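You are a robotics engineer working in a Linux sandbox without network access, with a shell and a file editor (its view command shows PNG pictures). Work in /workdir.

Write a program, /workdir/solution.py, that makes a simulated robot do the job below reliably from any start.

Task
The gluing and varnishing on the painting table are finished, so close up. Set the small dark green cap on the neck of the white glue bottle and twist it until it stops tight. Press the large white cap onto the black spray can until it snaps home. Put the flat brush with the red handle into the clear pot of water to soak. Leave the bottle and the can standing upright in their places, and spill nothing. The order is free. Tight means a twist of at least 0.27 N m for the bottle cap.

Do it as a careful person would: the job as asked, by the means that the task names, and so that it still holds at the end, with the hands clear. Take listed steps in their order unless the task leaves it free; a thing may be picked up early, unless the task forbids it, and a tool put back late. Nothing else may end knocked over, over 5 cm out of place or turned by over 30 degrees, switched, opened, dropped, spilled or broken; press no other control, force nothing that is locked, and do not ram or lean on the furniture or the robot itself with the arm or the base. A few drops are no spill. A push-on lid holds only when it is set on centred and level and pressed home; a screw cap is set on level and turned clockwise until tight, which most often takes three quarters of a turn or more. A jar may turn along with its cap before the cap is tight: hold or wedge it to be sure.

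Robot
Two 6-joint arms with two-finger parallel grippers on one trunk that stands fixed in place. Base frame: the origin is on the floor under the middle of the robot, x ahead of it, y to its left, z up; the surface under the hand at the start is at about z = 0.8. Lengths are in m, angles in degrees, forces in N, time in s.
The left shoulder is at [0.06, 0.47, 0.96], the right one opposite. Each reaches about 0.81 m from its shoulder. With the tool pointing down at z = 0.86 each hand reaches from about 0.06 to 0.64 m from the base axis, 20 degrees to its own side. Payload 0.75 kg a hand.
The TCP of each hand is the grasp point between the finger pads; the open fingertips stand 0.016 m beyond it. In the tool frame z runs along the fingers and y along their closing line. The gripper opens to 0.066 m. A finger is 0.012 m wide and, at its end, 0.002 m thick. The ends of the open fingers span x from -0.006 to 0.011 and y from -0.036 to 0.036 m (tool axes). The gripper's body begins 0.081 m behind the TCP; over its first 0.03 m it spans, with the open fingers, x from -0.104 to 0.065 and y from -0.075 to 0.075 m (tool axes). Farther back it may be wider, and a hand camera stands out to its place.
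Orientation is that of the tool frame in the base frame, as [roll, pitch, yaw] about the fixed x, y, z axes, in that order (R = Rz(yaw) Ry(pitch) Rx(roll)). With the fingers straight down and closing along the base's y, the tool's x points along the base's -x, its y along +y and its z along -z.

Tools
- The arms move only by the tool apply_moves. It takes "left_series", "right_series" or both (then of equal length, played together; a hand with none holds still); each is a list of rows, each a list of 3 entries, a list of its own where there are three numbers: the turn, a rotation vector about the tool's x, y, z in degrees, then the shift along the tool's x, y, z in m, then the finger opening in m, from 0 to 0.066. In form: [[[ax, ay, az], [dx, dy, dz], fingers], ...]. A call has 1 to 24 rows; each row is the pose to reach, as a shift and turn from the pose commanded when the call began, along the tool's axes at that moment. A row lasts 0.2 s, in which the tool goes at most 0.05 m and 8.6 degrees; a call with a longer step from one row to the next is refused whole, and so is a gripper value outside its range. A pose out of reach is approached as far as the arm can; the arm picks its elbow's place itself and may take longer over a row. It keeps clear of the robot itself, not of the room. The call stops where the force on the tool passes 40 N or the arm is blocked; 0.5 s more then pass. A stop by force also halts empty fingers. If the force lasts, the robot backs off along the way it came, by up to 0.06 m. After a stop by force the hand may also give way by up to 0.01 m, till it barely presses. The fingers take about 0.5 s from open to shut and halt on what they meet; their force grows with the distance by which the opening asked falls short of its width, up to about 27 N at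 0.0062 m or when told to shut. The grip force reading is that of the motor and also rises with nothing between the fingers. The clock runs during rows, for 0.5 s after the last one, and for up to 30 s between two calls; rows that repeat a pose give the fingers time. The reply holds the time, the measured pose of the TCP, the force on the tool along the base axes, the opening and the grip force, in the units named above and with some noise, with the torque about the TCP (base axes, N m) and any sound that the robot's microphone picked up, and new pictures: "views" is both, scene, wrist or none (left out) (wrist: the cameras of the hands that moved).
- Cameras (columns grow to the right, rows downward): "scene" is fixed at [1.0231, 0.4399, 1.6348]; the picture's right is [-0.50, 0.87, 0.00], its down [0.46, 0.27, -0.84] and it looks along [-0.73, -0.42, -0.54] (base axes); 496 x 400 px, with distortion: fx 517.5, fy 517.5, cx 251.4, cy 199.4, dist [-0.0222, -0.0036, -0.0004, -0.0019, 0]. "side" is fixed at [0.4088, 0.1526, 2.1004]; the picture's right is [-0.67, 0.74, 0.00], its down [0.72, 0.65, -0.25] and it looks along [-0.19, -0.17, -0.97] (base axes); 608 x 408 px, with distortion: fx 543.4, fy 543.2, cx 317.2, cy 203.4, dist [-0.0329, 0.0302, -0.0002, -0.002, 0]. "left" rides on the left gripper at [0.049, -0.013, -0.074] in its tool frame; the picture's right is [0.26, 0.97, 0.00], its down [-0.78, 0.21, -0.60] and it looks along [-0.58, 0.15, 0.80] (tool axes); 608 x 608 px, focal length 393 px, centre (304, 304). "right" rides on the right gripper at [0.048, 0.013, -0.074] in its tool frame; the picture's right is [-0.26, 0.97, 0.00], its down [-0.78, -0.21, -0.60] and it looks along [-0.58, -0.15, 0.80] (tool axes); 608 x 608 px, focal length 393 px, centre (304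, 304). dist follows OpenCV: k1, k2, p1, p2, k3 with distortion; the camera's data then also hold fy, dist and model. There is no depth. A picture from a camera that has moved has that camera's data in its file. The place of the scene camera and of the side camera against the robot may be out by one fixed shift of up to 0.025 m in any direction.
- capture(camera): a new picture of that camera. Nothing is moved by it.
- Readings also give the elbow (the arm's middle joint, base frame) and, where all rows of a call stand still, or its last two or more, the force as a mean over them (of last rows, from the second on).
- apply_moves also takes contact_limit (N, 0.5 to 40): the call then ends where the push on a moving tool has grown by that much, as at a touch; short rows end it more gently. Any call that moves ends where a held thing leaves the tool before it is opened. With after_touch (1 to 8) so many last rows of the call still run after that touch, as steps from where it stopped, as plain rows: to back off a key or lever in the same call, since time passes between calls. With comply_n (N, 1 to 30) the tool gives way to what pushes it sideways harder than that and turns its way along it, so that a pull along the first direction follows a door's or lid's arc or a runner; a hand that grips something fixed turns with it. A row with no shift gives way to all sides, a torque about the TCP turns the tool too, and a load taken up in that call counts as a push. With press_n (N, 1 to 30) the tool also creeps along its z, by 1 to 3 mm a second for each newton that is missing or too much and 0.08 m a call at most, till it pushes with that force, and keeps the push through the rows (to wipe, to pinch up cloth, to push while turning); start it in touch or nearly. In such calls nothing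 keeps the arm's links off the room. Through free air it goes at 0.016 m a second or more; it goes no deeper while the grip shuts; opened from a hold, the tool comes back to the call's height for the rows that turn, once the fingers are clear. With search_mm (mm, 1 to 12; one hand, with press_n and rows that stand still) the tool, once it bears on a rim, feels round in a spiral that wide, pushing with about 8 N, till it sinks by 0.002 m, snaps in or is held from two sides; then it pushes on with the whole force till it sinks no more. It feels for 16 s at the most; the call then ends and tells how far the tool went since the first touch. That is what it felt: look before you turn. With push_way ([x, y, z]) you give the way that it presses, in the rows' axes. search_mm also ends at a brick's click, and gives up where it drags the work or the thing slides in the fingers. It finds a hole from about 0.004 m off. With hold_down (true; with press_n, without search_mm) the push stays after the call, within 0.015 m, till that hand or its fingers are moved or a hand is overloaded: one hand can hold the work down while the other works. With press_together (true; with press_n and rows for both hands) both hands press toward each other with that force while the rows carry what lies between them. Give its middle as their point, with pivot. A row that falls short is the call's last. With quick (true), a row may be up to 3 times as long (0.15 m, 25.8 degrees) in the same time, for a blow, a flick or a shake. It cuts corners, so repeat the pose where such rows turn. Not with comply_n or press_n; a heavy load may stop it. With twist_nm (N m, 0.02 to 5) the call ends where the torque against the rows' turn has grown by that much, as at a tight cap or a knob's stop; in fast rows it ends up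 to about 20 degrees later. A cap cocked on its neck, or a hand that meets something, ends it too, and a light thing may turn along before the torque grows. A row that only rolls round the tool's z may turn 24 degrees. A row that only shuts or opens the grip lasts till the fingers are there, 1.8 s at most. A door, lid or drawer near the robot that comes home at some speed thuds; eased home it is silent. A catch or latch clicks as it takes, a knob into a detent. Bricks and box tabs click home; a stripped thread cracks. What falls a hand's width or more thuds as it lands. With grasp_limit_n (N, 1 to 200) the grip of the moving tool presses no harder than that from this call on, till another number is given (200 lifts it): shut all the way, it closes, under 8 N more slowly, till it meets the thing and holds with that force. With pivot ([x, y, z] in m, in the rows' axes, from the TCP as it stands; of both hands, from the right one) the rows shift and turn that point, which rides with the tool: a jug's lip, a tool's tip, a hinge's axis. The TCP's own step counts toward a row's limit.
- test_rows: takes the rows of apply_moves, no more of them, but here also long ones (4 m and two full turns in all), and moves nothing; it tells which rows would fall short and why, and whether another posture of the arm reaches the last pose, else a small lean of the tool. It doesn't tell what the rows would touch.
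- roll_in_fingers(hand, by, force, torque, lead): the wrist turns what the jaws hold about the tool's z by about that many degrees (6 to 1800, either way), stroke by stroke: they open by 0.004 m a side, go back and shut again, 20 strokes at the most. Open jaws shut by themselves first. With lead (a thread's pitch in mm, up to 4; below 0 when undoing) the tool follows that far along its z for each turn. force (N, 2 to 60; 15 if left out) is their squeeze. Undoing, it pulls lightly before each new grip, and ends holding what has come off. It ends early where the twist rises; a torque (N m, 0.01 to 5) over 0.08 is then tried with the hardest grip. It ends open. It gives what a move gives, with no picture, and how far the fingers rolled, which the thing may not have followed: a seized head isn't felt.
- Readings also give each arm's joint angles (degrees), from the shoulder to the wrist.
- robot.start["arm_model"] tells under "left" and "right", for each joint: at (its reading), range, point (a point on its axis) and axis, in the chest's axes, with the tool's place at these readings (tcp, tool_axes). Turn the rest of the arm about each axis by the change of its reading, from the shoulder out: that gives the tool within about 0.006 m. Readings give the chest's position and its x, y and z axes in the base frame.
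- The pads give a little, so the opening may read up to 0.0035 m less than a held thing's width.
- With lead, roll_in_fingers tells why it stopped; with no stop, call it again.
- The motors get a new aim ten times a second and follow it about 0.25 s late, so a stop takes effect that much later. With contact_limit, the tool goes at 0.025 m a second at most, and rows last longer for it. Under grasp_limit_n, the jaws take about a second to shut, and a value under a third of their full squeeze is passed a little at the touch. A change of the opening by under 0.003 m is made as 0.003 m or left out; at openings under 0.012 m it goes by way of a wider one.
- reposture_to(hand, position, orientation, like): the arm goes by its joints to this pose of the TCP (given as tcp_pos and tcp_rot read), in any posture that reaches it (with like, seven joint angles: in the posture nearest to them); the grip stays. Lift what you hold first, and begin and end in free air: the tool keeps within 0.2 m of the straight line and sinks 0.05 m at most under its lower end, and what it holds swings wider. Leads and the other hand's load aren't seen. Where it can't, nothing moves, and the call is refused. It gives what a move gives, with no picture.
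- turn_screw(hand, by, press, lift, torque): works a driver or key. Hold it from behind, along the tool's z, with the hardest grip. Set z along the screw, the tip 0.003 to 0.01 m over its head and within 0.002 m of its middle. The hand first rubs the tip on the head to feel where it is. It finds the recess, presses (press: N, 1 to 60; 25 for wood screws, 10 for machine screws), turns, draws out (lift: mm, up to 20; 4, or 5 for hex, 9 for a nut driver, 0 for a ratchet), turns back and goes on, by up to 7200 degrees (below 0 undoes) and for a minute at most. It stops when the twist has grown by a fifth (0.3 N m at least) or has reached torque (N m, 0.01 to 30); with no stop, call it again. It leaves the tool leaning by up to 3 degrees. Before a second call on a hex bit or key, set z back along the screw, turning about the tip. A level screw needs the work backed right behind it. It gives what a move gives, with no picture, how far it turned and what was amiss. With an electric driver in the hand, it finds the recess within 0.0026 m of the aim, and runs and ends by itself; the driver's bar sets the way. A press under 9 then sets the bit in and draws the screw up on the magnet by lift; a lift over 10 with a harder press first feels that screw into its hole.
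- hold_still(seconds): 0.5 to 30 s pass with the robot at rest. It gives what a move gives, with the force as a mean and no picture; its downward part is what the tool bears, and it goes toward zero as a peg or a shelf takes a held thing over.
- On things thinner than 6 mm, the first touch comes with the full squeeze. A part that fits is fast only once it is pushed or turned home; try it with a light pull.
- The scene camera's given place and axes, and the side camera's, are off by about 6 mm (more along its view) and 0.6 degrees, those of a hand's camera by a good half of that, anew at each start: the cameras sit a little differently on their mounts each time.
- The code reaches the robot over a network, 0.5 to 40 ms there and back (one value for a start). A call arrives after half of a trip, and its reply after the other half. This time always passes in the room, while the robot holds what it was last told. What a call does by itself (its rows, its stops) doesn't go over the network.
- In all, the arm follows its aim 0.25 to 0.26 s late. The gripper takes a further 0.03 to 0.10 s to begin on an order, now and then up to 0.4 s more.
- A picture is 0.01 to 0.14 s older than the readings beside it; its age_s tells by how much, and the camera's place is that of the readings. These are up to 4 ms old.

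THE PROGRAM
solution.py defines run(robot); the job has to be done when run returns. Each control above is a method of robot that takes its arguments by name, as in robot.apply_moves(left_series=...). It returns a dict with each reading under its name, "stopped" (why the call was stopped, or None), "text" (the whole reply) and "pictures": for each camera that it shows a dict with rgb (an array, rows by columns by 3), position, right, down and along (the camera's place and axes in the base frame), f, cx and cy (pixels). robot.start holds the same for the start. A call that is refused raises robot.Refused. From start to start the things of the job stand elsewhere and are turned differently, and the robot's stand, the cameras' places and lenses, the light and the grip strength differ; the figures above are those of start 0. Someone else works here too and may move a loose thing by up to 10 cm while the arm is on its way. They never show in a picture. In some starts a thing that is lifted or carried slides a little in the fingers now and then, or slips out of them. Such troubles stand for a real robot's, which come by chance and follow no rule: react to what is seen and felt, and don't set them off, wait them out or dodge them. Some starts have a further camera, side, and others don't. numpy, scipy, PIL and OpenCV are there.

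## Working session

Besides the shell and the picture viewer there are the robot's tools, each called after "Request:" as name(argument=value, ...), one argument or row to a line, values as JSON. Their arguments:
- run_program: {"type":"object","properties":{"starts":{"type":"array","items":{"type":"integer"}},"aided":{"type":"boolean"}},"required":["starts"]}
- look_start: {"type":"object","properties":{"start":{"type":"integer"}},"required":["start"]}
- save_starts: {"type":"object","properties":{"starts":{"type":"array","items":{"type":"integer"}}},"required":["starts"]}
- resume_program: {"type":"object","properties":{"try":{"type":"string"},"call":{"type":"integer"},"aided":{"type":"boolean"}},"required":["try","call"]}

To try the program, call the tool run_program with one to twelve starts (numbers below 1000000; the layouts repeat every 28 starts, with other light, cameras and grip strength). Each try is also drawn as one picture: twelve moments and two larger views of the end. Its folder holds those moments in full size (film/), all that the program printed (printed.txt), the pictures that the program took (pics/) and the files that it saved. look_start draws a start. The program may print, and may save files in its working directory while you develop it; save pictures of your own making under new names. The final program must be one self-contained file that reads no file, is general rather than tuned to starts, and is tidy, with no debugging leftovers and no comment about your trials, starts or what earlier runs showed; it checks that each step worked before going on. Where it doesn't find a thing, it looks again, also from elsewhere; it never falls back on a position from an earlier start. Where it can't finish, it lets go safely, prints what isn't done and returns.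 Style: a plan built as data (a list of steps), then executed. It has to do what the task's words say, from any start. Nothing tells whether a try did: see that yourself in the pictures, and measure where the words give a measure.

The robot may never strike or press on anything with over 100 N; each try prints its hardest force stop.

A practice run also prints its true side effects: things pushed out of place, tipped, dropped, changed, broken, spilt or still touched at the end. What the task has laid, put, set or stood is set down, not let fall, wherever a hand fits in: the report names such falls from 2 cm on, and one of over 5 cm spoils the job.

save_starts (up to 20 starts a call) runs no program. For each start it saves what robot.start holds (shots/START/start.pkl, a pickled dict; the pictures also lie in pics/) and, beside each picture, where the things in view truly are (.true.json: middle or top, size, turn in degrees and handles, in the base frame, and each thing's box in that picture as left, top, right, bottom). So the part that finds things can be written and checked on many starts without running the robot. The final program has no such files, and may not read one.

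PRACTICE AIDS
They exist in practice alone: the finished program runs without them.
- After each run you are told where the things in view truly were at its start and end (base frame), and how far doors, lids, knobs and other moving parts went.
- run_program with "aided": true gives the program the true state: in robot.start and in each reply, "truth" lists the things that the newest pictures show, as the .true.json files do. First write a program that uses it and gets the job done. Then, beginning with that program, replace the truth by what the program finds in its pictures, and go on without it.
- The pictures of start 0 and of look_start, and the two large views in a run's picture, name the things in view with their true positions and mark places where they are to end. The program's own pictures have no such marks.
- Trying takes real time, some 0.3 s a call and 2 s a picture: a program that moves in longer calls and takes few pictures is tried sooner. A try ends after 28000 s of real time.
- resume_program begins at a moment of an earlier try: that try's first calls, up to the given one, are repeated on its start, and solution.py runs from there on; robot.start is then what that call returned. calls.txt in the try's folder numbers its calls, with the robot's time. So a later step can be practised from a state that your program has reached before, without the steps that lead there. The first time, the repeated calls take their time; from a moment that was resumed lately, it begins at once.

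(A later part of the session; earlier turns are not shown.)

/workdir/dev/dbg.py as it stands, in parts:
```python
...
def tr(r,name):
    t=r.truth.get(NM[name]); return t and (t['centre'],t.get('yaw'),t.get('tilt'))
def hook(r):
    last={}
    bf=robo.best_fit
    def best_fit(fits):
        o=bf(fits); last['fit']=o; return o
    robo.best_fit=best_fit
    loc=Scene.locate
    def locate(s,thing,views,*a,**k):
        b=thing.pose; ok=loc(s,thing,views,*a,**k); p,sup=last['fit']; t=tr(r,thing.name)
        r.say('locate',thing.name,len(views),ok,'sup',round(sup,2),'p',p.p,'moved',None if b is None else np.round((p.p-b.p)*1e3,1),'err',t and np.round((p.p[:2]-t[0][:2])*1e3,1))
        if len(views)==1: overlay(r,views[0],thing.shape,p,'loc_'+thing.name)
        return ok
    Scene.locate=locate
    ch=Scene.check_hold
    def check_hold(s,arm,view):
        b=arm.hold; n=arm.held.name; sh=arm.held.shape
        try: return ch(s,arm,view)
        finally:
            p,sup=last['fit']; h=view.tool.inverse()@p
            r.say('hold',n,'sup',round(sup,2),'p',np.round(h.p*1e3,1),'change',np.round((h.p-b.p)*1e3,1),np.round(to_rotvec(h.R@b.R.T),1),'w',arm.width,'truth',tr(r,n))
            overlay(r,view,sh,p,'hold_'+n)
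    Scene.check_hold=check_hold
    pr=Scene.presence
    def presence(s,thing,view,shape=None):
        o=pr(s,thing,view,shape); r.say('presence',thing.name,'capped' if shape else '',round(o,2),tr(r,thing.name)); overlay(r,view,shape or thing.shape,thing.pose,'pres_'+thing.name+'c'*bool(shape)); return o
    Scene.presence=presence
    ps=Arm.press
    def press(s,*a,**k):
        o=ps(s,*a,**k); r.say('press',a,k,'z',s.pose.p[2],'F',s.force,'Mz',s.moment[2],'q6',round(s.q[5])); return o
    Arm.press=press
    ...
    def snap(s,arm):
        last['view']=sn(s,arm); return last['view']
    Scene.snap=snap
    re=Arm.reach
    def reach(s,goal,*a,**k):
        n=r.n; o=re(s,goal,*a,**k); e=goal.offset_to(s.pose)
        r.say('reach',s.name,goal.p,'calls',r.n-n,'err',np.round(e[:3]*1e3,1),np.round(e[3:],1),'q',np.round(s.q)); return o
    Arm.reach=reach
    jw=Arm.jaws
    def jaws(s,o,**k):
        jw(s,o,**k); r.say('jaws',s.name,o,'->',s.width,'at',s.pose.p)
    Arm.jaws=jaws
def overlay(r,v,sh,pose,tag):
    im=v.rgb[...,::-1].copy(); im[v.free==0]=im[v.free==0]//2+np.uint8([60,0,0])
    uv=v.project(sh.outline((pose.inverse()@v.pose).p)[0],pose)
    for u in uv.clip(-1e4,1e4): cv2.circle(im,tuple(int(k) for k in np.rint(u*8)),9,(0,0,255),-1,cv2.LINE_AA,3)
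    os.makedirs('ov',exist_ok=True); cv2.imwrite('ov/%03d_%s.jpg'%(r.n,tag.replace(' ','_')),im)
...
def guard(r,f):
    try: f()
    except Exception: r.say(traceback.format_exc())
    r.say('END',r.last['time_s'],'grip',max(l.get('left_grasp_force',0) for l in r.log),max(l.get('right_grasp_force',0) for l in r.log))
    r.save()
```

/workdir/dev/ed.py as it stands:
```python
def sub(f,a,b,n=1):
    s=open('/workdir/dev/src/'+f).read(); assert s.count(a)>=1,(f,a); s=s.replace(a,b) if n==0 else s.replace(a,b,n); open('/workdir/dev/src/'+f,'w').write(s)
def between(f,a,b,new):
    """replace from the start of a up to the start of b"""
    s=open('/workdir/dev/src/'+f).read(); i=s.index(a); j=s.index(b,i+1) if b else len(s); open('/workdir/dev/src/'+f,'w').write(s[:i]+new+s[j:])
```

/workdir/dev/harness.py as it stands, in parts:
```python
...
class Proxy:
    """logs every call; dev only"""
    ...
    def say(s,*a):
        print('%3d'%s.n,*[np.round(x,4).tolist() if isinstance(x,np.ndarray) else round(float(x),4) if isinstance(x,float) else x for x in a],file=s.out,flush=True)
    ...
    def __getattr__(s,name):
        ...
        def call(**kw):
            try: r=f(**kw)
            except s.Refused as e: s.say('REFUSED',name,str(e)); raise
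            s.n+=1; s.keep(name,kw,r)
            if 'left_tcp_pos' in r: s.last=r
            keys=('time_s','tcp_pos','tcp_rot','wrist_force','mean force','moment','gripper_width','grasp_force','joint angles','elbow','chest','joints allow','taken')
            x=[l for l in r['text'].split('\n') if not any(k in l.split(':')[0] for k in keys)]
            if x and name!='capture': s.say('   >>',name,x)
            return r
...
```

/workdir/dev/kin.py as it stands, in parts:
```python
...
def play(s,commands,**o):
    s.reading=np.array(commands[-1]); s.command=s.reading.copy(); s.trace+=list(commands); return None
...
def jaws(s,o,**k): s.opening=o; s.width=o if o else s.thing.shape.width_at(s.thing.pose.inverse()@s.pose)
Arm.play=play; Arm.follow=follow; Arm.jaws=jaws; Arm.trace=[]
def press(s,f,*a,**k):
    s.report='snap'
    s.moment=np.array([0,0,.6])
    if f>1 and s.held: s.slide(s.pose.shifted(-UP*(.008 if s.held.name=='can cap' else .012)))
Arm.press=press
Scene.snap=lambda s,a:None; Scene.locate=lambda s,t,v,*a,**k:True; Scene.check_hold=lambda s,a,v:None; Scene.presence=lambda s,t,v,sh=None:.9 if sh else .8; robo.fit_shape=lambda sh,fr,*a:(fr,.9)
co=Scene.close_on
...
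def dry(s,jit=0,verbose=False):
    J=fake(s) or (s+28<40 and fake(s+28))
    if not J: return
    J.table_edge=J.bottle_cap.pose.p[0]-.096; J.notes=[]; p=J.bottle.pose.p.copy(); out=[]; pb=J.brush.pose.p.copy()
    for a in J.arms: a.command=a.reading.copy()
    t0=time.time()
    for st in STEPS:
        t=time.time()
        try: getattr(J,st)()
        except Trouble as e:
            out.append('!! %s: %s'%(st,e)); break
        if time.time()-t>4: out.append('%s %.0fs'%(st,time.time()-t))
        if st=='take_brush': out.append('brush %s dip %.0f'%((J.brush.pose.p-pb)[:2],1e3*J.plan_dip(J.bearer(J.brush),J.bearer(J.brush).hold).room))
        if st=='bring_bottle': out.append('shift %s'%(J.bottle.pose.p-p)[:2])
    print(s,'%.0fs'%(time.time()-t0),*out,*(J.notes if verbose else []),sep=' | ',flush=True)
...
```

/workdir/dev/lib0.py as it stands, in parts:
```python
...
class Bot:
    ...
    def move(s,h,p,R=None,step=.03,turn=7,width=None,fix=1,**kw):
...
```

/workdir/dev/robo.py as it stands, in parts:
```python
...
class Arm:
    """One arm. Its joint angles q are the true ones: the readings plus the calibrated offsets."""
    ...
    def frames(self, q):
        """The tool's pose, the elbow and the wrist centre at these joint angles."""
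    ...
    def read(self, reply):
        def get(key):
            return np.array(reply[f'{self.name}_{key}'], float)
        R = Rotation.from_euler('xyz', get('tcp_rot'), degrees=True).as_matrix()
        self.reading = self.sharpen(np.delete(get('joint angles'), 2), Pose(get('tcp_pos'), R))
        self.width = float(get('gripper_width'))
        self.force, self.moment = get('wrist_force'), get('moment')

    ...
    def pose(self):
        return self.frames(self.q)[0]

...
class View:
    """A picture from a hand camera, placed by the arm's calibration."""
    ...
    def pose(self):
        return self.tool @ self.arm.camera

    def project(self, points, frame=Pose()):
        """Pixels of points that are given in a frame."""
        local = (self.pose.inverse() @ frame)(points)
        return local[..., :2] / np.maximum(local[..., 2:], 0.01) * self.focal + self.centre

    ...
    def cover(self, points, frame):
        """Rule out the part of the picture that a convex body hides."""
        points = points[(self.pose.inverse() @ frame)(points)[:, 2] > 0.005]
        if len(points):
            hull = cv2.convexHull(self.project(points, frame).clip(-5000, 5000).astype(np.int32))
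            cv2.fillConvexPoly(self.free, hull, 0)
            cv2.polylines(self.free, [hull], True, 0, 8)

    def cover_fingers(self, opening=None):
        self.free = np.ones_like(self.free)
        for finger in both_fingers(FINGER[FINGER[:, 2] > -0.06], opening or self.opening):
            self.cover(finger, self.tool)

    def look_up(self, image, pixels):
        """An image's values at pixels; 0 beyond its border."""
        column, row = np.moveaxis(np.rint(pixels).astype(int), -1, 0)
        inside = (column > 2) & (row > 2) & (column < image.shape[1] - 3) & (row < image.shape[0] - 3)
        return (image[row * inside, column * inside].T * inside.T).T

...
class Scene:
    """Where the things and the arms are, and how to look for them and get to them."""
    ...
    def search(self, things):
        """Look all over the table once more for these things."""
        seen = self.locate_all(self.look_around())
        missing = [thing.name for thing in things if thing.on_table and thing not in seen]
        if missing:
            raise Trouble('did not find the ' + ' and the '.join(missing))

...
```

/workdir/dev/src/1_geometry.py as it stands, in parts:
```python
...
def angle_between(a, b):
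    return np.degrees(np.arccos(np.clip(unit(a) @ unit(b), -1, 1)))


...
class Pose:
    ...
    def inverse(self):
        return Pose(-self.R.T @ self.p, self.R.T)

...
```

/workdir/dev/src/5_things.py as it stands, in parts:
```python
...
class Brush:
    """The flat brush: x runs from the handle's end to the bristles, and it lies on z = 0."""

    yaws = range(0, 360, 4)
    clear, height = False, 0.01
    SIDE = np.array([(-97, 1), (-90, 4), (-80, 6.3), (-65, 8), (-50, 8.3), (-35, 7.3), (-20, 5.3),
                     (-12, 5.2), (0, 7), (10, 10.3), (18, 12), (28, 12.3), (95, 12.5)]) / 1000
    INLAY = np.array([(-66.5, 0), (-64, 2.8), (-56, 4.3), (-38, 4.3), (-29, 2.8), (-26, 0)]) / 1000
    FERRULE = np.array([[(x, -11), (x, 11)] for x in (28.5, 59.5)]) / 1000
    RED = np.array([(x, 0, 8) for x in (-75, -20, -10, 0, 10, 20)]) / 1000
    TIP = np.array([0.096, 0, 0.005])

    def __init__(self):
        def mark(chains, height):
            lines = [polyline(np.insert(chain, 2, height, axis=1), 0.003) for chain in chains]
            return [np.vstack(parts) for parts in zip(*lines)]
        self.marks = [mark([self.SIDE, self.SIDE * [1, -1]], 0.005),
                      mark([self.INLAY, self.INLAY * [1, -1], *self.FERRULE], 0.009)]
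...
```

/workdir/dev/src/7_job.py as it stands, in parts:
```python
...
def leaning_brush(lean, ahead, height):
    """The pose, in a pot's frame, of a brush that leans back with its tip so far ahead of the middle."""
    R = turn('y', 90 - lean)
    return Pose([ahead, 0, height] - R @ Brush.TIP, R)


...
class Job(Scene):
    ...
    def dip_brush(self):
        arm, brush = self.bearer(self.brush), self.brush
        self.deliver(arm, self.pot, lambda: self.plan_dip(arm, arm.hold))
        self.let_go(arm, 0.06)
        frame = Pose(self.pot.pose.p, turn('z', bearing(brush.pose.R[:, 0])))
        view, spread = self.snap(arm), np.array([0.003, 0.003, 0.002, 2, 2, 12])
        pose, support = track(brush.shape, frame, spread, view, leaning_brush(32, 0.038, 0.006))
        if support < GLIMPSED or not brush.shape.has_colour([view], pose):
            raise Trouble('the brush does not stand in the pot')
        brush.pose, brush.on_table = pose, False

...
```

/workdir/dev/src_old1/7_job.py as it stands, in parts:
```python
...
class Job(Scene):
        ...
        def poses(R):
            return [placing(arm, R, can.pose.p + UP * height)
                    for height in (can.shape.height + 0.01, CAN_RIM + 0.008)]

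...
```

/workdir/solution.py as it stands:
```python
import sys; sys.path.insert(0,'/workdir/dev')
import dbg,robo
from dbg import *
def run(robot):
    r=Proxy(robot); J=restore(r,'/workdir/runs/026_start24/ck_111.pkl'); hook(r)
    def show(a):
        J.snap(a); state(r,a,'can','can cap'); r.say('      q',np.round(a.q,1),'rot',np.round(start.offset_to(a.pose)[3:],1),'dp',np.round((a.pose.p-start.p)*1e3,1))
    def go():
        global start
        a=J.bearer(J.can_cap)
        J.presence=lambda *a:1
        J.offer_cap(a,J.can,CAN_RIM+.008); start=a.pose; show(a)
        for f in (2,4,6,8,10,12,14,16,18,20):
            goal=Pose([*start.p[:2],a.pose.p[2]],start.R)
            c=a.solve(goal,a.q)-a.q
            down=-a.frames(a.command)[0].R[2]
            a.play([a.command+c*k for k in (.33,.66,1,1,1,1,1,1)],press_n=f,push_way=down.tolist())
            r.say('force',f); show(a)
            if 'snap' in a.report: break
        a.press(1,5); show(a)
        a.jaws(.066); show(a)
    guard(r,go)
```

```bash
cd /workdir/dev && python - <<'E'
from ed import *
sub('5_things.py',"(-75, -20, -10, 0, 10, 20)","(-20, -10, 0, 10, 20)")
sub('7_job.py',"leaning_brush(32, 0.038, 0.006)","leaning_brush(31, 0.036, 0.006)")
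s=open('dbg.py').read()
a=s.index("    loc=Scene.locate"); b=s.index("    ch=Scene.check_hold")
s=s[:a]+'''    loc=Scene.locate
    def locate(s,thing,views):
        b=thing.pose; ok=loc(s,thing,views); p,sup=last['fit']; t=tr(r,thing.name)
        r.say('LOCATE',thing.name,len(views),ok,'sup',round(sup,2),'p',p and p.p,'moved',b and p and np.round((p.p-b.p)*1e3,1),'err',t and p and np.round((p.p[:2]-t[0][:2])*1e3,1))
        return ok
    Scene.locate=locate
    sp=Scene.spot
    def spot(s,thing,view):
        b=thing.pose; ok=sp(s,thing,view); p,sup=last['fit']; t=tr(r,thing.name)
        r.say('locate',thing.name,1,ok,'sup',round(sup,2),'p',p.p,'moved',np.round((p.p-b.p)*1e3,1),'err',t and np.round((p.p[:2]-t[0][:2])*1e3,1))
        overlay(r,view,thing.shape,p,'loc_'+thing.name)
        return ok
    Scene.spot=spot
'''+s[b:]
s=s.replace("def presence(s,thing,view,shape=None):","def presence(s,thing,view,shape):").replace("'capped' if shape else ''","'' if shape is thing.shape else 'capped'").replace("overlay(r,view,shape or thing.shape,thing.pose,'pres_'+thing.name+'c'*bool(shape))","overlay(r,view,shape,last['fit'][0],'pres_'+thing.name+'c'*(shape is not thing.shape))")
s=s.replace("o=ps(s,*a,**k); r.say('press',a,k,'z',s.pose.p[2]","o=ps(s,*a,**k); r.say('press',a[:2],'search' if 'search_mm' in k else '','p',s.pose.p")
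s=s.replace("    jw=Arm.jaws\n","""    rp=Arm.reposture
    def reposture(s,q):
        q0=s.q; t=r.last['time_s']
        try: rp(s,q)
        finally: r.say('reposture',s.name,np.round(q0),'->',np.round(q),'err',np.round(s.q-q,1),'dt',r.last['time_s']-t)
    Arm.reposture=reposture
    jw=Arm.jaws
""")
s=s.replace("if x and name","if x and name")
open('dbg.py','w').write(s)
s=open('harness.py').read()
s=s.replace("'joints allow','taken')","'joints allow','taken','stops so far')")
open('harness.py','w').write(s)
s=open('kin.py').read()
s=s.replace("Arm.play=play;","Arm.play=play; Arm.reposture=lambda s,q:(play(s,[q]),Arm.notes.append('X'+s.name[0]));")
s=s.replace("Scene.locate=lambda s,t,v,*a,**k:True;","Scene.spot=lambda s,t,v,*a,**k:True; Scene.unhidden=lambda s,v,t:type('V',(),{'trace':lambda *a:[[]]})(); Brush.has_colour=lambda *a:True;")
s=s.replace("Scene.presence=lambda s,t,v,sh=None:.9 if sh else .8; robo.fit_shape=lambda sh,fr,*a:(fr,.9)","Scene.presence=lambda s,t,v,sh:.9 if sh is not t.shape else .8; robo.track=lambda sh,fr,sp,v,off:(fr@off,.9)")
s=s.replace("    if f>1 and s.held:","    if f==2 and s.held:")
s=s.replace("J.notes=[];","J.notes=Arm.notes=[];")
s=s.replace("STEPS=[","""vt=Scene.vantage
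def vantage(s,arm,thing,move):
    q=vt(s,arm,thing,move); P=arm.frames(q)[0]
    mask=View(arm,s.robot.start['pictures'][arm.name]); mask.cover_fingers(arm.width); mask.cover(arm.load,mask.tool)
    top=thing.pose(np.vstack([p for p,_ in thing.shape.marks if p[0,2]>thing.shape.height-.045]))
    sh=mask.look_up(mask.free,mask.project(P.inverse()(top),mask.tool)).mean(); d=np.linalg.norm(P.p-move.poses[0].p); an=angle_between(P.axis,move.poses[0].axis)
    if sh<.9 or d>.13 or an>30: s.notes.append('V(%s %.2f %.2f %d)'%(thing.name,sh,d,an))
    return q
Scene.vantage=vantage
STEPS=[""")
open('kin.py','w').write(s)
E
python build.py; export OMP_NUM_THREADS=1; (timeout 560 python kin.py $(seq 0 2 27) > /tmp/a.txt 2>&1 &  timeout 560 python kin.py $(seq 1 2 27) > /tmp/b.txt 2>&1; wait); cat /tmp/a.txt /tmp/b.txt | sort -n | cut -c1-420
```

```text
0 | 4s | brush [0. 0.] dip 34 | shift [0. 0.] | can cap:r t14 w65 r24 | brush:l t19 w16 r29 | V(pot 1.00 0.20 0) | bottle cap:l t0 w30 r12 | Xr | bottle:r t82 w54 r27 | bottle:l t0 w30 r26 | Xr
1 | 12s | brush [0. 0.] dip 22 | bring_bottle 7s | shift [-0.02 -0.04] | can cap:r t9 w65 r25 | brush:r t20 w17 r22 | bottle:l t0 w24 r50 | bottle cap:l t0 w30 r14 | Xr | bottle:r t82 w54 r17 | bottle:l t0 w30 r19 | Xr | bottle:l t0 w30 r50
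2 | 19s | brush [0. 0.] dip 36 | bring_bottle 15s | shift [-0.06 -0.14] | can cap:r t9 w65 r29 | brush:r t19 w16 r29 | V(pot 1.00 0.13 24) | bottle:l t0 w24 r50 | bottle cap:l t0 w30 r18 | Xr | bottle:r t82 w54 r22 | bottle:l t0 w30 r18 | Xr | bottle:l t0 w30 r50
3 | 7s | brush [0. 0.] dip 31 | shift [ 0.02 -0.02] | can cap:r t9 w65 r37 | brush:r t19 w16 r26 | bottle:l t0 w24 r50 | bottle cap:l t0 w30 r20 | Xr | bottle:r t82 w54 r21 | bottle:l t0 w30 r20 | Xr | bottle:l t0 w30 r50
4 | 4s | brush [0. 0.] dip 22 | shift [0. 0.] | can cap:r t9 w65 r29 | brush:r t19 w17 r29 | bottle cap:l t0 w30 r20 | Xr | bottle:r t82 w54 r27 | bottle:l t0 w30 r21 | Xr
5 | 10s | brush [0.04 0.04] dip 37 | bring_bottle 5s | shift [-0.02 -0.14] | can cap:r t15 w65 r25 | brush:l t0 w25 r30 | brush:l t9 w16 r25 | V(pot 1.00 0.15 40) | bottle:l t0 w24 r50 | bottle cap:l t0 w30 r21 | Xr | bottle:r t82 w54 r22 | bottle:l t0 w30 r20 | Xr | bottle:l t0 w30 r50
6 | 5s | brush [0. 0.] dip 36 | shift [-0.02 -0.06] | can cap:r t0 w65 r34 | brush:l t20 w16 r29 | V(pot 1.00 0.20 0) | bottle:l t0 w24 r50 | bottle cap:l t0 w30 r23 | Xr | bottle:r t82 w54 r27 | bottle:l t0 w30 r18 | Xr | bottle:l t0 w30 r50
7 | 3s | brush [0. 0.] dip 27 | shift [0.02 0.  ] | can cap:r t14 w65 r28 | brush:r t19 w16 r29 | bottle:l t0 w24 r50 | bottle cap:l t0 w30 r25 | Xr | bottle:r t82 w54 r27 | bottle:l t0 w30 r19 | Xr | bottle:l t0 w30 r50
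8 | 5s | brush [0. 0.] dip 19 | shift [0. 0.] | can cap:r t19 w65 r50 | V(can 1.00 0.14 0) | brush:r t0 w17 r15 | V(pot 1.00 0.14 49) | bottle cap:l t0 w30 r14 | Xr | bottle:r t82 w54 r25 | bottle:l t0 w30 r19 | Xr
9 | 4s | brush [0. 0.] dip 36 | shift [-0.06 -0.02] | can cap:r t20 w65 r30 | brush:r t20 w16 r29 | bottle:l t11 w24 r50 | bottle cap:l t0 w30 r29 | Xr | bottle:r t82 w54 r20 | bottle:l t0 w30 r19 | Xr | bottle:l t11 w30 r50
10 | 11s | brush [0. 0.] dip 23 | bring_bottle 7s | shift [-0.16 -0.22] | can cap:r t40 w65 r31 | V(can 0.96 0.16 0) | brush:r t20 w17 r29 | V(pot 1.00 0.16 25) | bottle:l t0 w24 r30 | bottle cap:l t0 w30 r32 | Xr | bottle:r t82 w54 r27 | bottle:l t0 w30 r32 | Xr | bottle:l t0 w30 r50
11 | 15s | brush [0. 0.] dip 36 | bring_bottle 12s | shift [-0.1 -0.1] | can cap:r t0 w65 r24 | brush:r t19 w16 r29 | bottle:l t0 w24 r50 | bottle cap:l t0 w30 r17 | Xr | bottle:r t82 w54 r19 | bottle:l t0 w30 r33 | Xr | bottle:l t0 w30 r50
12 | 8s | brush [0. 0.] dip 22 | bring_bottle 4s | shift [-0.04 -0.06] | can cap:r t0 w65 r22 | brush:r t9 w17 r30 | V(pot 1.00 0.14 24) | bottle:l t0 w24 r50 | bottle cap:l t0 w30 r23 | Xr | bottle:r t82 w54 r21 | bottle:l t0 w30 r18 | Xr | bottle:l t0 w30 r50
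13 | 9s | brush [0. 0.] dip 36 | bring_bottle 6s | shift [-0.1 -0.1] | can cap:r t9 w65 r29 | brush:r t19 w16 r29 | V(pot 1.00 0.13 24) | bottle:l t0 w24 r50 | bottle cap:l t0 w30 r19 | Xr | bottle:r t82 w54 r26 | bottle:l t0 w30 r27 | Xr | bottle:l t0 w30 r50
15 | 5s | brush [0. 0.] dip 37 | shift [-0.04 -0.06] | can cap:r t29 w65 r27 | brush:l t29 w16 r19 | V(pot 1.00 0.15 25) | bottle:l t0 w24 r50 | bottle cap:l t0 w30 r20 | Xr | bottle:r t82 w54 r27 | bottle:l t0 w30 r19 | Xr | bottle:l t0 w30 r50
16 | 3s | brush [0. 0.] dip 37 | shift [0. 0.] | can cap:r t0 w65 r26 | brush:l t9 w16 r24 | V(pot 1.00 0.15 24) | bottle cap:l t0 w30 r24 | Xr | bottle:r t82 w54 r23 | bottle:l t0 w30 r18 | Xr
17 | 7s | brush [0. 0.] dip 36 | shift [-0.02 -0.02] | can cap:r t9 w65 r47 | brush:l t19 w16 r29 | V(pot 1.00 0.20 0) | bottle:l t0 w24 r50 | bottle cap:l t0 w30 r15 | Xr | bottle:r t82 w54 r16 | bottle:l t0 w30 r18 | Xr | bottle:l t0 w30 r50
18 | 12s | brush [ 0.   -0.04] dip 36 | bring_bottle 9s | shift [-0.14  0.  ] | can cap:r t20 w65 r25 | brush:r t0 w25 r30 | brush:r t29 w16 r29 | V(pot 1.00 0.15 0) | bottle:l t0 w24 r50 | bottle cap:l t0 w30 r17 | Xr | bottle:r t82 w54 r27 | bottle:l t0 w30 r26 | Xr | bottle:l t0 w30 r50
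19 | 8s | brush [0. 0.] dip 25 | bring_bottle 4s | shift [-0.12  0.  ] | can cap:r t30 w65 r19 | brush:r t9 w16 r30 | V(pot 1.00 0.14 53) | bottle:l t24 w24 r50 | bottle cap:l t0 w30 r32 | Xr | bottle:r t82 w54 r27 | bottle:l t0 w30 r28 | Xr | bottle:l t24 w30 r50
20 | 8s | brush [0. 0.] dip 36 | shift [-0.06 -0.1 ] | can cap:r t9 w65 r35 | brush:r t20 w16 r29 | V(pot 1.00 0.13 25) | bottle:l t0 w24 r50 | bottle cap:l t0 w30 r23 | Xr | bottle:r t82 w54 r22 | bottle:l t0 w30 r19 | Xr | bottle:l t0 w30 r50
21 | 8s | brush [0. 0.] dip 23 | bring_bottle 5s | shift [-0.12 -0.12] | can cap:r t20 w65 r50 | brush:l t20 w17 r25 | V(pot 1.00 0.16 24) | bottle:l t0 w24 r50 | bottle cap:l t0 w30 r21 | Xr | bottle:r t82 w54 r27 | bottle:l t0 w30 r32 | Xr | bottle:l t0 w30 r50
22 | 23s | take_brush 5s | brush [0.   0.12] dip 23 | bring_bottle 15s | shift [-0.1 -0.1] | can cap:r t14 w65 r14 | brush:l t0 w25 r29 | brush:l t10 w17 r22 | V(pot 1.00 0.17 25) | bottle:l t0 w24 r50 | bottle cap:l t0 w30 r9 | Xr | bottle:r t82 w54 r9 | bottle:l t0 w30 r21 | Xr | bottle:l t0 w30 r50
23 | 5s | brush [ 0.   -0.04] dip 24 | shift [0. 0.] | can cap:r t9 w65 r27 | brush:r t19 w23 r29 | brush:r t29 w16 r21 | V(pot 1.00 0.13 24) | bottle cap:l t0 w30 r26 | Xr | bottle:r t82 w54 r27 | bottle:l t0 w30 r19 | Xr
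24 | 5s | brush [0. 0.] dip 23 | shift [-0.14 -0.08] | Xr | can cap:r t49 w65 r40 | V(can 1.00 0.15 25) | Xr | brush:l t0 w17 r30 | V(pot 1.00 0.16 24) | bottle:l t0 w24 r50 | bottle cap:l t0 w30 r15 | Xr | bottle:r t82 w54 r27 | bottle:l t0 w30 r21 | Xr | bottle:l t0 w30 r50
25 | 4s | brush [0. 0.] dip 36 | shift [ 0.   -0.08] | can cap:r t15 w65 r27 | brush:l t19 w16 r29 | V(pot 1.00 0.20 0) | bottle:l t0 w24 r50 | bottle cap:l t0 w30 r20 | Xr | bottle:r t82 w54 r19 | bottle:l t0 w30 r19 | Xr | bottle:l t0 w30 r50
26 | 12s | brush [0. 0.] dip 23 | bring_bottle 9s | shift [-0.06 -0.16] | can cap:r t29 w65 r27 | V(can 1.00 0.15 0) | brush:l t0 w17 r20 | V(pot 1.00 0.16 25) | bottle:l t0 w24 r50 | bottle cap:l t0 w30 r25 | Xr | bottle:r t82 w54 r15 | bottle:l t0 w30 r32 | Xr | bottle:l t0 w30 r50
27 | 8s | brush [0. 0.] dip 36 | bring_bottle 5s | shift [-0.02 -0.1 ] | can cap:r t15 w65 r27 | brush:r t19 w16 r29 | bottle:l t0 w24 r50 | bottle cap:l t0 w30 r27 | Xr | bottle:r t82 w54 r19 | bottle:l t0 w30 r18 | Xr | bottle:l t0 w30 r50
```

```bash
cd /workdir/dev && cat > full.py <<'E'
import sys; sys.path.insert(0,'/workdir/dev')
import dbg,robo
def run(robot):
    robo.ATTEMPTS=2
    r=dbg.Proxy(robot); dbg.hook(r); dbg.guard(r,lambda:robo.run(r))
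E
cp full.py ../solution.py; cat > rep.py <<'E'
"""short report of dev runs"""
import sys,glob,re
for d in sorted(sum([glob.glob('/workdir/runs/'+a+'*') for a in sys.argv[1:]],[])):
    print('#####',d.split('/')[-1]); L=open(d+'/dev.txt').read().split('\n')
    for l in L:
        m=re.search(r'sup (\S+)',l); p=re.search(r'presence .* (0\.\d+|1\.0) \(',l)
        if any(k in l for k in('!!!!!','REFUSED','Traceback','Error','END','False',' >> ','make_safe')) and 'heard: snap' not in l or (m and float(m[1])<(.45 if 'LOCATE' in l else .55)) or (p and 'capped' in l and float(p[1])<.6): print(l[:200])
    print(open(d+'/printed.txt').read().strip()[-600:])
E
```

```text
(no output)
```

Request:
run_program(
  starts=[19,33,38,52,50,42],
  aided=true,
)

```text
start 19: the program ran to its end; ended at 683 s after 363 calls; force stops 0; side effects: none; picture: runs/029_start19/film.png
truly, at the start (base frame, m): glue bottle middle [0.484, 0.021, 0.878], turned -132.0 degrees; spray can middle [0.387, -0.221, 0.905], turned 23.0 degrees; small brush middle [0.313, -0.068, 0.805], turned -99.0 degrees; brush pot middle [0.472, -0.097, 0.86], turned -148.0 degrees; spray nozzle middle [0.387, -0.221, 1.022], slid to -0.0 (shut 0.0, open 0.003); bottle cap middle [0.39, 0.13, 0.809], turned -90.0 degrees; spray can cap middle [0.41, -0.31, 0.827], turned -90.0 degrees
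truly, at the end (base frame, m): glue bottle middle [0.486, 0.015, 0.878], turned -131.0 degrees; spray can middle [0.383, -0.223, 0.905], turned 31.0 degrees; small brush middle [0.496, -0.089, 0.895], turned -157.0 degrees; brush pot middle [0.472, -0.097, 0.86], turned -148.0 degrees; spray can cap middle [0.383, -0.223, 1.016], turned -86.0 degrees; spray nozzle middle [0.383, -0.223, 1.022], slid to -0.0 (shut 0.0, open 0.003); bottle cap middle [0.316, 0.241, 0.809], turned -132.0 degrees
truly, parts that move: spray nozzle slides from 0 (shut) to 3 (open) mm: -0 at the start, -0 to -0 on the way, -0 at the end
Trouble while trying to put the brush into the pot: the brush is not where it should be.
Trouble while trying to set the green cap on the glue bottle: the left arm cannot make the move.
Trouble while trying to set the green cap on the glue bottle: the bottle cap did not slip over the neck.
Trouble while trying to put the glue bottle back in its place: the left hand has no room to work.
Not done: set the green cap on the glue bottle; twist the green cap tight.

start 33: the program ran to its end; ended at 583 s after 338 calls; force stops 0; side effects: none; picture: runs/029_start33/film.png
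truly, at the start (base frame, m): glue bottle middle [0.424, 0.248, 0.878], turned -2.0 degrees; spray can middle [0.301, -0.168, 0.905], turned 130.0 degrees; small brush middle [0.356, 0.06, 0.805], turned 179.0 degrees; brush pot middle [0.413, -0.035, 0.86], turned 14.0 degrees; spray nozzle middle [0.301, -0.168, 1.022], slid to -0.0 (shut 0.0, open 0.003); bottle cap middle [0.34, 0.18, 0.809], turned -90.0 degrees; spray can cap middle [0.36, -0.26, 0.827], turned -90.0 degrees
truly, at the end (base frame, m): glue bottle middle [0.424, 0.248, 0.878], turned -2.0 degrees; spray can middle [0.3, -0.169, 0.905], turned 132.0 degrees; small brush middle [0.43, -0.058, 0.897], turned 124.0 degrees; brush pot middle [0.413, -0.035, 0.86], turned 14.0 degrees; spray can cap middle [0.3, -0.169, 1.016], turned -106.0 degrees; spray nozzle middle [0.3, -0.169, 1.022], slid to -0.0 (shut 0.0, open 0.003); bottle cap middle [0.424, 0.248, 0.951], turned 50.0 degrees
truly, parts that move: spray nozzle slides from 0 (shut) to 3 (open) mm: -0 at the start, -0 to -0 on the way, -0 at the end
Trouble while trying to put the brush into the pot: the brush is not where it should be.
Trouble while trying to put the glue bottle back in its place: the right arm has no clear way.
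The painting table is closed up.

start 38: the program ran to its end; ended at 456 s after 278 calls; force stops 0; side effects: none; picture: runs/029_start38/film.png
truly, at the start (base frame, m): glue bottle middle [0.459, 0.201, 0.878], turned 26.0 degrees; spray can middle [0.451, -0.19, 0.905], turned 46.0 degrees; small brush middle [0.276, -0.118, 0.805], turned 81.0 degrees; brush pot middle [0.384, 0.086, 0.86], turned -95.0 degrees; spray nozzle middle [0.451, -0.19, 1.022], slid to -0.0 (shut 0.0, open 0.003); spray can cap middle [0.36, -0.21, 0.827], turned -90.0 degrees; bottle cap middle [0.34, 0.23, 0.809], turned -90.0 degrees
truly, at the end (base frame, m): glue bottle middle [0.458, 0.203, 0.878], turned 20.0 degrees; spray can middle [0.468, -0.185, 0.905], turned 36.0 degrees; small brush middle [0.399, 0.108, 0.896], turned -118.0 degrees; brush pot middle [0.384, 0.086, 0.86], turned -95.0 degrees; spray can cap middle [0.468, -0.185, 1.016], turned -97.0 degrees; spray nozzle middle [0.468, -0.185, 1.022], slid to -0.0 (shut 0.0, open 0.003); bottle cap middle [0.458, 0.203, 0.951], turned 16.0 degrees
truly, parts that move: spray nozzle slides from 0 (shut) to 3 (open) mm: -0 at the start, -0 to -0 on the way, -0 at the end
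The painting table is closed up.

start 52: the program ran to its end; ended at 674 s after 388 calls; force stops 0; side effects: none; picture: runs/029_start52/film.png
truly, at the start (base frame, m): glue bottle middle [0.47, 0.273, 0.878], turned -98.0 degrees; spray can middle [0.449, -0.132, 0.905], turned 12.0 degrees; small brush middle [0.276, 0.167, 0.805], turned 95.0 degrees; brush pot middle [0.374, 0.012, 0.86], turned -61.0 degrees; spray nozzle middle [0.449, -0.132, 1.022], slid to -0.0 (shut 0.0, open 0.003); spray can cap middle [0.36, -0.16, 0.827], turned -90.0 degrees; bottle cap middle [0.34, 0.28, 0.809], turned -90.0 degrees
truly, at the end (base frame, m): glue bottle middle [0.469, 0.275, 0.878], turned -100.0 degrees; spray can middle [0.448, -0.133, 0.905], turned 9.0 degrees; small brush middle [0.381, 0.001, 0.887], turned 112.0 degrees; brush pot middle [0.374, 0.012, 0.86], turned -61.0 degrees; bottle cap middle [0.469, 0.275, 0.951], turned 86.0 degrees; spray can cap middle [0.448, -0.133, 1.016], turned -90.0 degrees; spray nozzle middle [0.448, -0.133, 1.022], slid to -0.0 (shut 0.0, open 0.003)
truly, parts that move: spray nozzle slides from 0 (shut) to 3 (open) mm: -0 at the start, -0 to -0 on the way, -0 at the end
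Trouble while trying to press the white cap onto the spray can: the can cap is not where it should be.
Trouble while trying to put the brush into the pot: the left hand has no room to work.
The painting table is closed up.

start 50: the program ran to its end; ended at 579 s after 358 calls; force stops 0; side effects: none; picture: runs/029_start50/film.png
truly, at the start (base frame, m): glue bottle middle [0.395, 0.199, 0.878], turned -148.0 degrees; spray can middle [0.282, -0.17, 0.905], turned -90.0 degrees; small brush middle [0.244, 0.031, 0.805], turned 101.0 degrees; brush pot middle [0.364, 0.014, 0.86], turned -13.0 degrees; spray nozzle middle [0.282, -0.17, 1.022], slid to -0.0 (shut 0.0, open 0.003); spray can cap middle [0.31, -0.26, 0.827], turned -90.0 degrees; bottle cap middle [0.29, 0.18, 0.809], turned -90.0 degrees
truly, at the end (base frame, m): glue bottle middle [0.397, 0.198, 0.878], turned -149.0 degrees; spray can middle [0.282, -0.17, 0.905], turned -90.0 degrees; small brush middle [0.374, 0.022, 0.887], turned -138.0 degrees; brush pot middle [0.364, 0.014, 0.86], turned -13.0 degrees; spray can cap middle [0.282, -0.17, 1.016], turned -102.0 degrees; bottle cap middle [0.397, 0.198, 0.951], turned 65.0 degrees
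truly, parts that move: spray nozzle slides from 0 (shut) to 3 (open) mm: -0 at the start, -0 to -0 on the way, -0 at the end
Trouble while trying to put the brush into the pot: the right arm has no clear way.
The painting table is closed up.

start 42: the program ran to its end; ended at 616 s after 346 calls; force stops 0; side effects: none; picture: runs/029_start42/film.png
truly, at the start (base frame, m): glue bottle middle [0.413, 0.069, 0.878], turned 42.0 degrees; spray can middle [0.315, -0.202, 0.905], turned -3.0 degrees; small brush middle [0.279, -0.055, 0.805], turned 84.0 degrees; brush pot middle [0.388, -0.039, 0.86], turned 105.0 degrees; spray nozzle middle [0.315, -0.202, 1.022], slid to -0.0 (shut 0.0, open 0.003); bottle cap middle [0.29, 0.13, 0.809], turned -90.0 degrees; spray can cap middle [0.31, -0.31, 0.827], turned -90.0 degrees
truly, at the end (base frame, m): glue bottle middle [0.412, 0.072, 0.878], turned 39.0 degrees; spray can middle [0.32, -0.21, 0.905], turned -6.0 degrees; small brush middle [0.279, -0.055, 0.805], turned 84.0 degrees; brush pot middle [0.388, -0.039, 0.86], turned 105.0 degrees; spray can cap middle [0.32, -0.21, 1.016], turned -84.0 degrees; spray nozzle middle [0.32, -0.21, 1.022], slid to -0.0 (shut 0.0, open 0.003); bottle cap middle [0.412, 0.072, 0.951], turned 78.0 degrees
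truly, parts that move: spray nozzle slides from 0 (shut) to 3 (open) mm: -0 at the start, -0 to -0 on the way, -0 at the end
Trouble while trying to put the brush into the pot: there is no spot with room to work on the brush.
Trouble while trying to put the brush into the pot: the right arm has no clear way.
Trouble while trying to set the green cap on the glue bottle: stopped in row 1 (left hand): the held thing left the tool; the commanded pose is now the measured one.
Trouble while trying to put the glue bottle back in its place: the right arm has no clear way.
Not done: put the brush into the pot.
```

```bash
cd /workdir/dev; python rep.py 029
```

```text
##### 029_start19
 78 locate brush 1 False sup 0.43 p [0.3271, -0.0612, 0.7991] moved [13.8, -0.4, 0.3] err [-28.9, -22.2]
 78 !!!!! Trouble('the brush is not where it should be')
 78 ===== make_safe 160.2
159 locate bottle 1 True sup 0.54 p [0.4825, 0.0248, 0.7998] moved [-0.1, 0.3, -0.2] err [-1.5, 3.8]
203 locate bottle 1 True sup 0.48 p [0.3794, 0.026, 0.8019] moved [-1.3, 0.1, 2.2] err [-2.6, 3.0]
207 !!!!! Trouble('the left arm cannot make the move')
207 ===== make_safe 392.7
288    >> apply_moves ['the left tool went since the first touch: [0.001, 0.0045, 0.0004]']
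288 !!!!! Trouble('the bottle cap did not slip over the neck')
288 ===== make_safe 549.1
296    >> apply_moves ['heard: thud']
298 !!!!! Trouble('the left hand has no room to work')
298 ===== make_safe 576.8
337 locate bottle 1 True sup 0.54 p [0.379, 0.0266, 0.801] moved [-1.0, 0.1, -0.0] err [-3.0, 3.6]
363 END 683.0 grip 32.8 32.6
Trouble while trying to put the brush into the pot: the brush is not where it should be.
Trouble while trying to set the green cap on the glue bottle: the left arm cannot make the move.
Trouble while trying to set the green cap on the glue bottle: the bottle cap did not slip over the neck.
Trouble while trying to put the glue bottle back in its place: the left hand has no room to work.
Not done: set the green cap on the glue bottle; twist the green cap tight.
##### 029_start33
 79 locate brush 1 False sup 0.33 p [0.3813, 0.0817, 0.803] moved [19.6, 22.2, 0.2] err [-9.7, -34.3]
 79 !!!!! Trouble('the brush is not where it should be')
 79 ===== make_safe 152.2
265 !!!!! Trouble('the right arm has no clear way')
265 ===== make_safe 446.9
338 END 582.7 grip 33.6 33.7
Trouble while trying to put the brush into the pot: the brush is not where it should be.
Trouble while trying to put the glue bottle back in its place: the right arm has no clear way.
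The painting table is closed up.
##### 029_start38
 41 locate can cap 1 True sup 0.43 p [0.3592, -0.2074, 0.8021] moved [-4.0, -0.9, 4.7] err [-0.8, 2.6]
 82 presence can capped 0.58 ([0.468, -0.185, 0.905], 36.0, 0)
102 locate pot 1 True sup 0.54 p [0.3854, 0.0888, 0.8004] moved [3.8, 2.0, -0.5] err [1.4, 2.8]
173    >> apply_moves ['the left tool went since the first touch: [0.0017, -0.0013, -0.0081]', 'stopped in row 12 (left hand): it sank and bears again, or is held from two sides; the commanded pose is
278 END 456.1 grip 26.8 26.7
The painting table is closed up.
##### 029_start42
 66 presence can capped 0.43 ([0.315, -0.205, 0.906], -5.0, 1)
 67 !!!!! Trouble('there is no spot with room to work on the brush')
 67 ===== make_safe 127.0
102 !!!!! Trouble('the right arm has no clear way')
102 ===== make_safe 229.5
122    >> apply_moves ['stopped in row 1 (left hand): the held thing left the tool; the commanded pose is now the measured one']
122 !!!!! Trouble('stopped in row 1 (left hand): the held thing left the tool; the commanded pose is now the measured one')
122 ===== make_safe 252.9
276 !!!!! Trouble('the right arm has no clear way')
276 ===== make_safe 483.9
346 END 616.0 grip 25.5 25.5
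Trouble while trying to put the brush into the pot: there is no spot with room to work on the brush.
Trouble while trying to put the brush into the pot: the right arm has no clear way.
Trouble while trying to set the green cap on the glue bottle: stopped in row 1 (left hand): the held thing left the tool; the commanded pose is now the measured one.
Trouble while trying to put the glue bottle back in its place: the right arm has no clear way.
Not done: put the brush into the pot.
##### 029_start50
118 !!!!! Trouble('the right arm has no clear way')
118 ===== make_safe 200.1
358 END 578.6 grip 26.7 26.7
Trouble while trying to put the brush into the pot: the right arm has no clear way.
The painting table is closed up.
##### 029_start52
 49 locate can cap 1 False sup 0.46 p [0.3699, -0.1415, 0.8053] moved [5.4, 14.7, 3.2] err [3.9, 2.5]
 49 !!!!! Trouble('the can cap is not where it should be')
 49 ===== make_safe 102.2
 91 locate can cap 1 True sup 0.5 p [0.3755, -0.1386, 0.8007] moved [6.4, 1.9, 0.2] err [9.5, 4.4]
124 presence can capped 0.55 ([0.448, -0.133, 0.905], 9.0, 0)
129 locate brush 1 False sup 0.39 p [0.2858, 0.1596, 0.8003] moved [8.6, -8.8, -0.6] err [13.8, 48.6]
165 !!!!! Trouble('the left hand has no room to work')
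165 ===== make_safe 327.1
313 locate bottle 1 True sup 0.52 p [0.3455, 0.1811, 0.8038] moved [-2.2, 0.1, 1.2] err [0.5, 2.1]
388 END 673.7 grip 33.5 33.4
Trouble while trying to press the white cap onto the spray can: the can cap is not where it should be.
Trouble while trying to put the brush into the pot: the left hand has no room to work.
The painting table is closed up.
```

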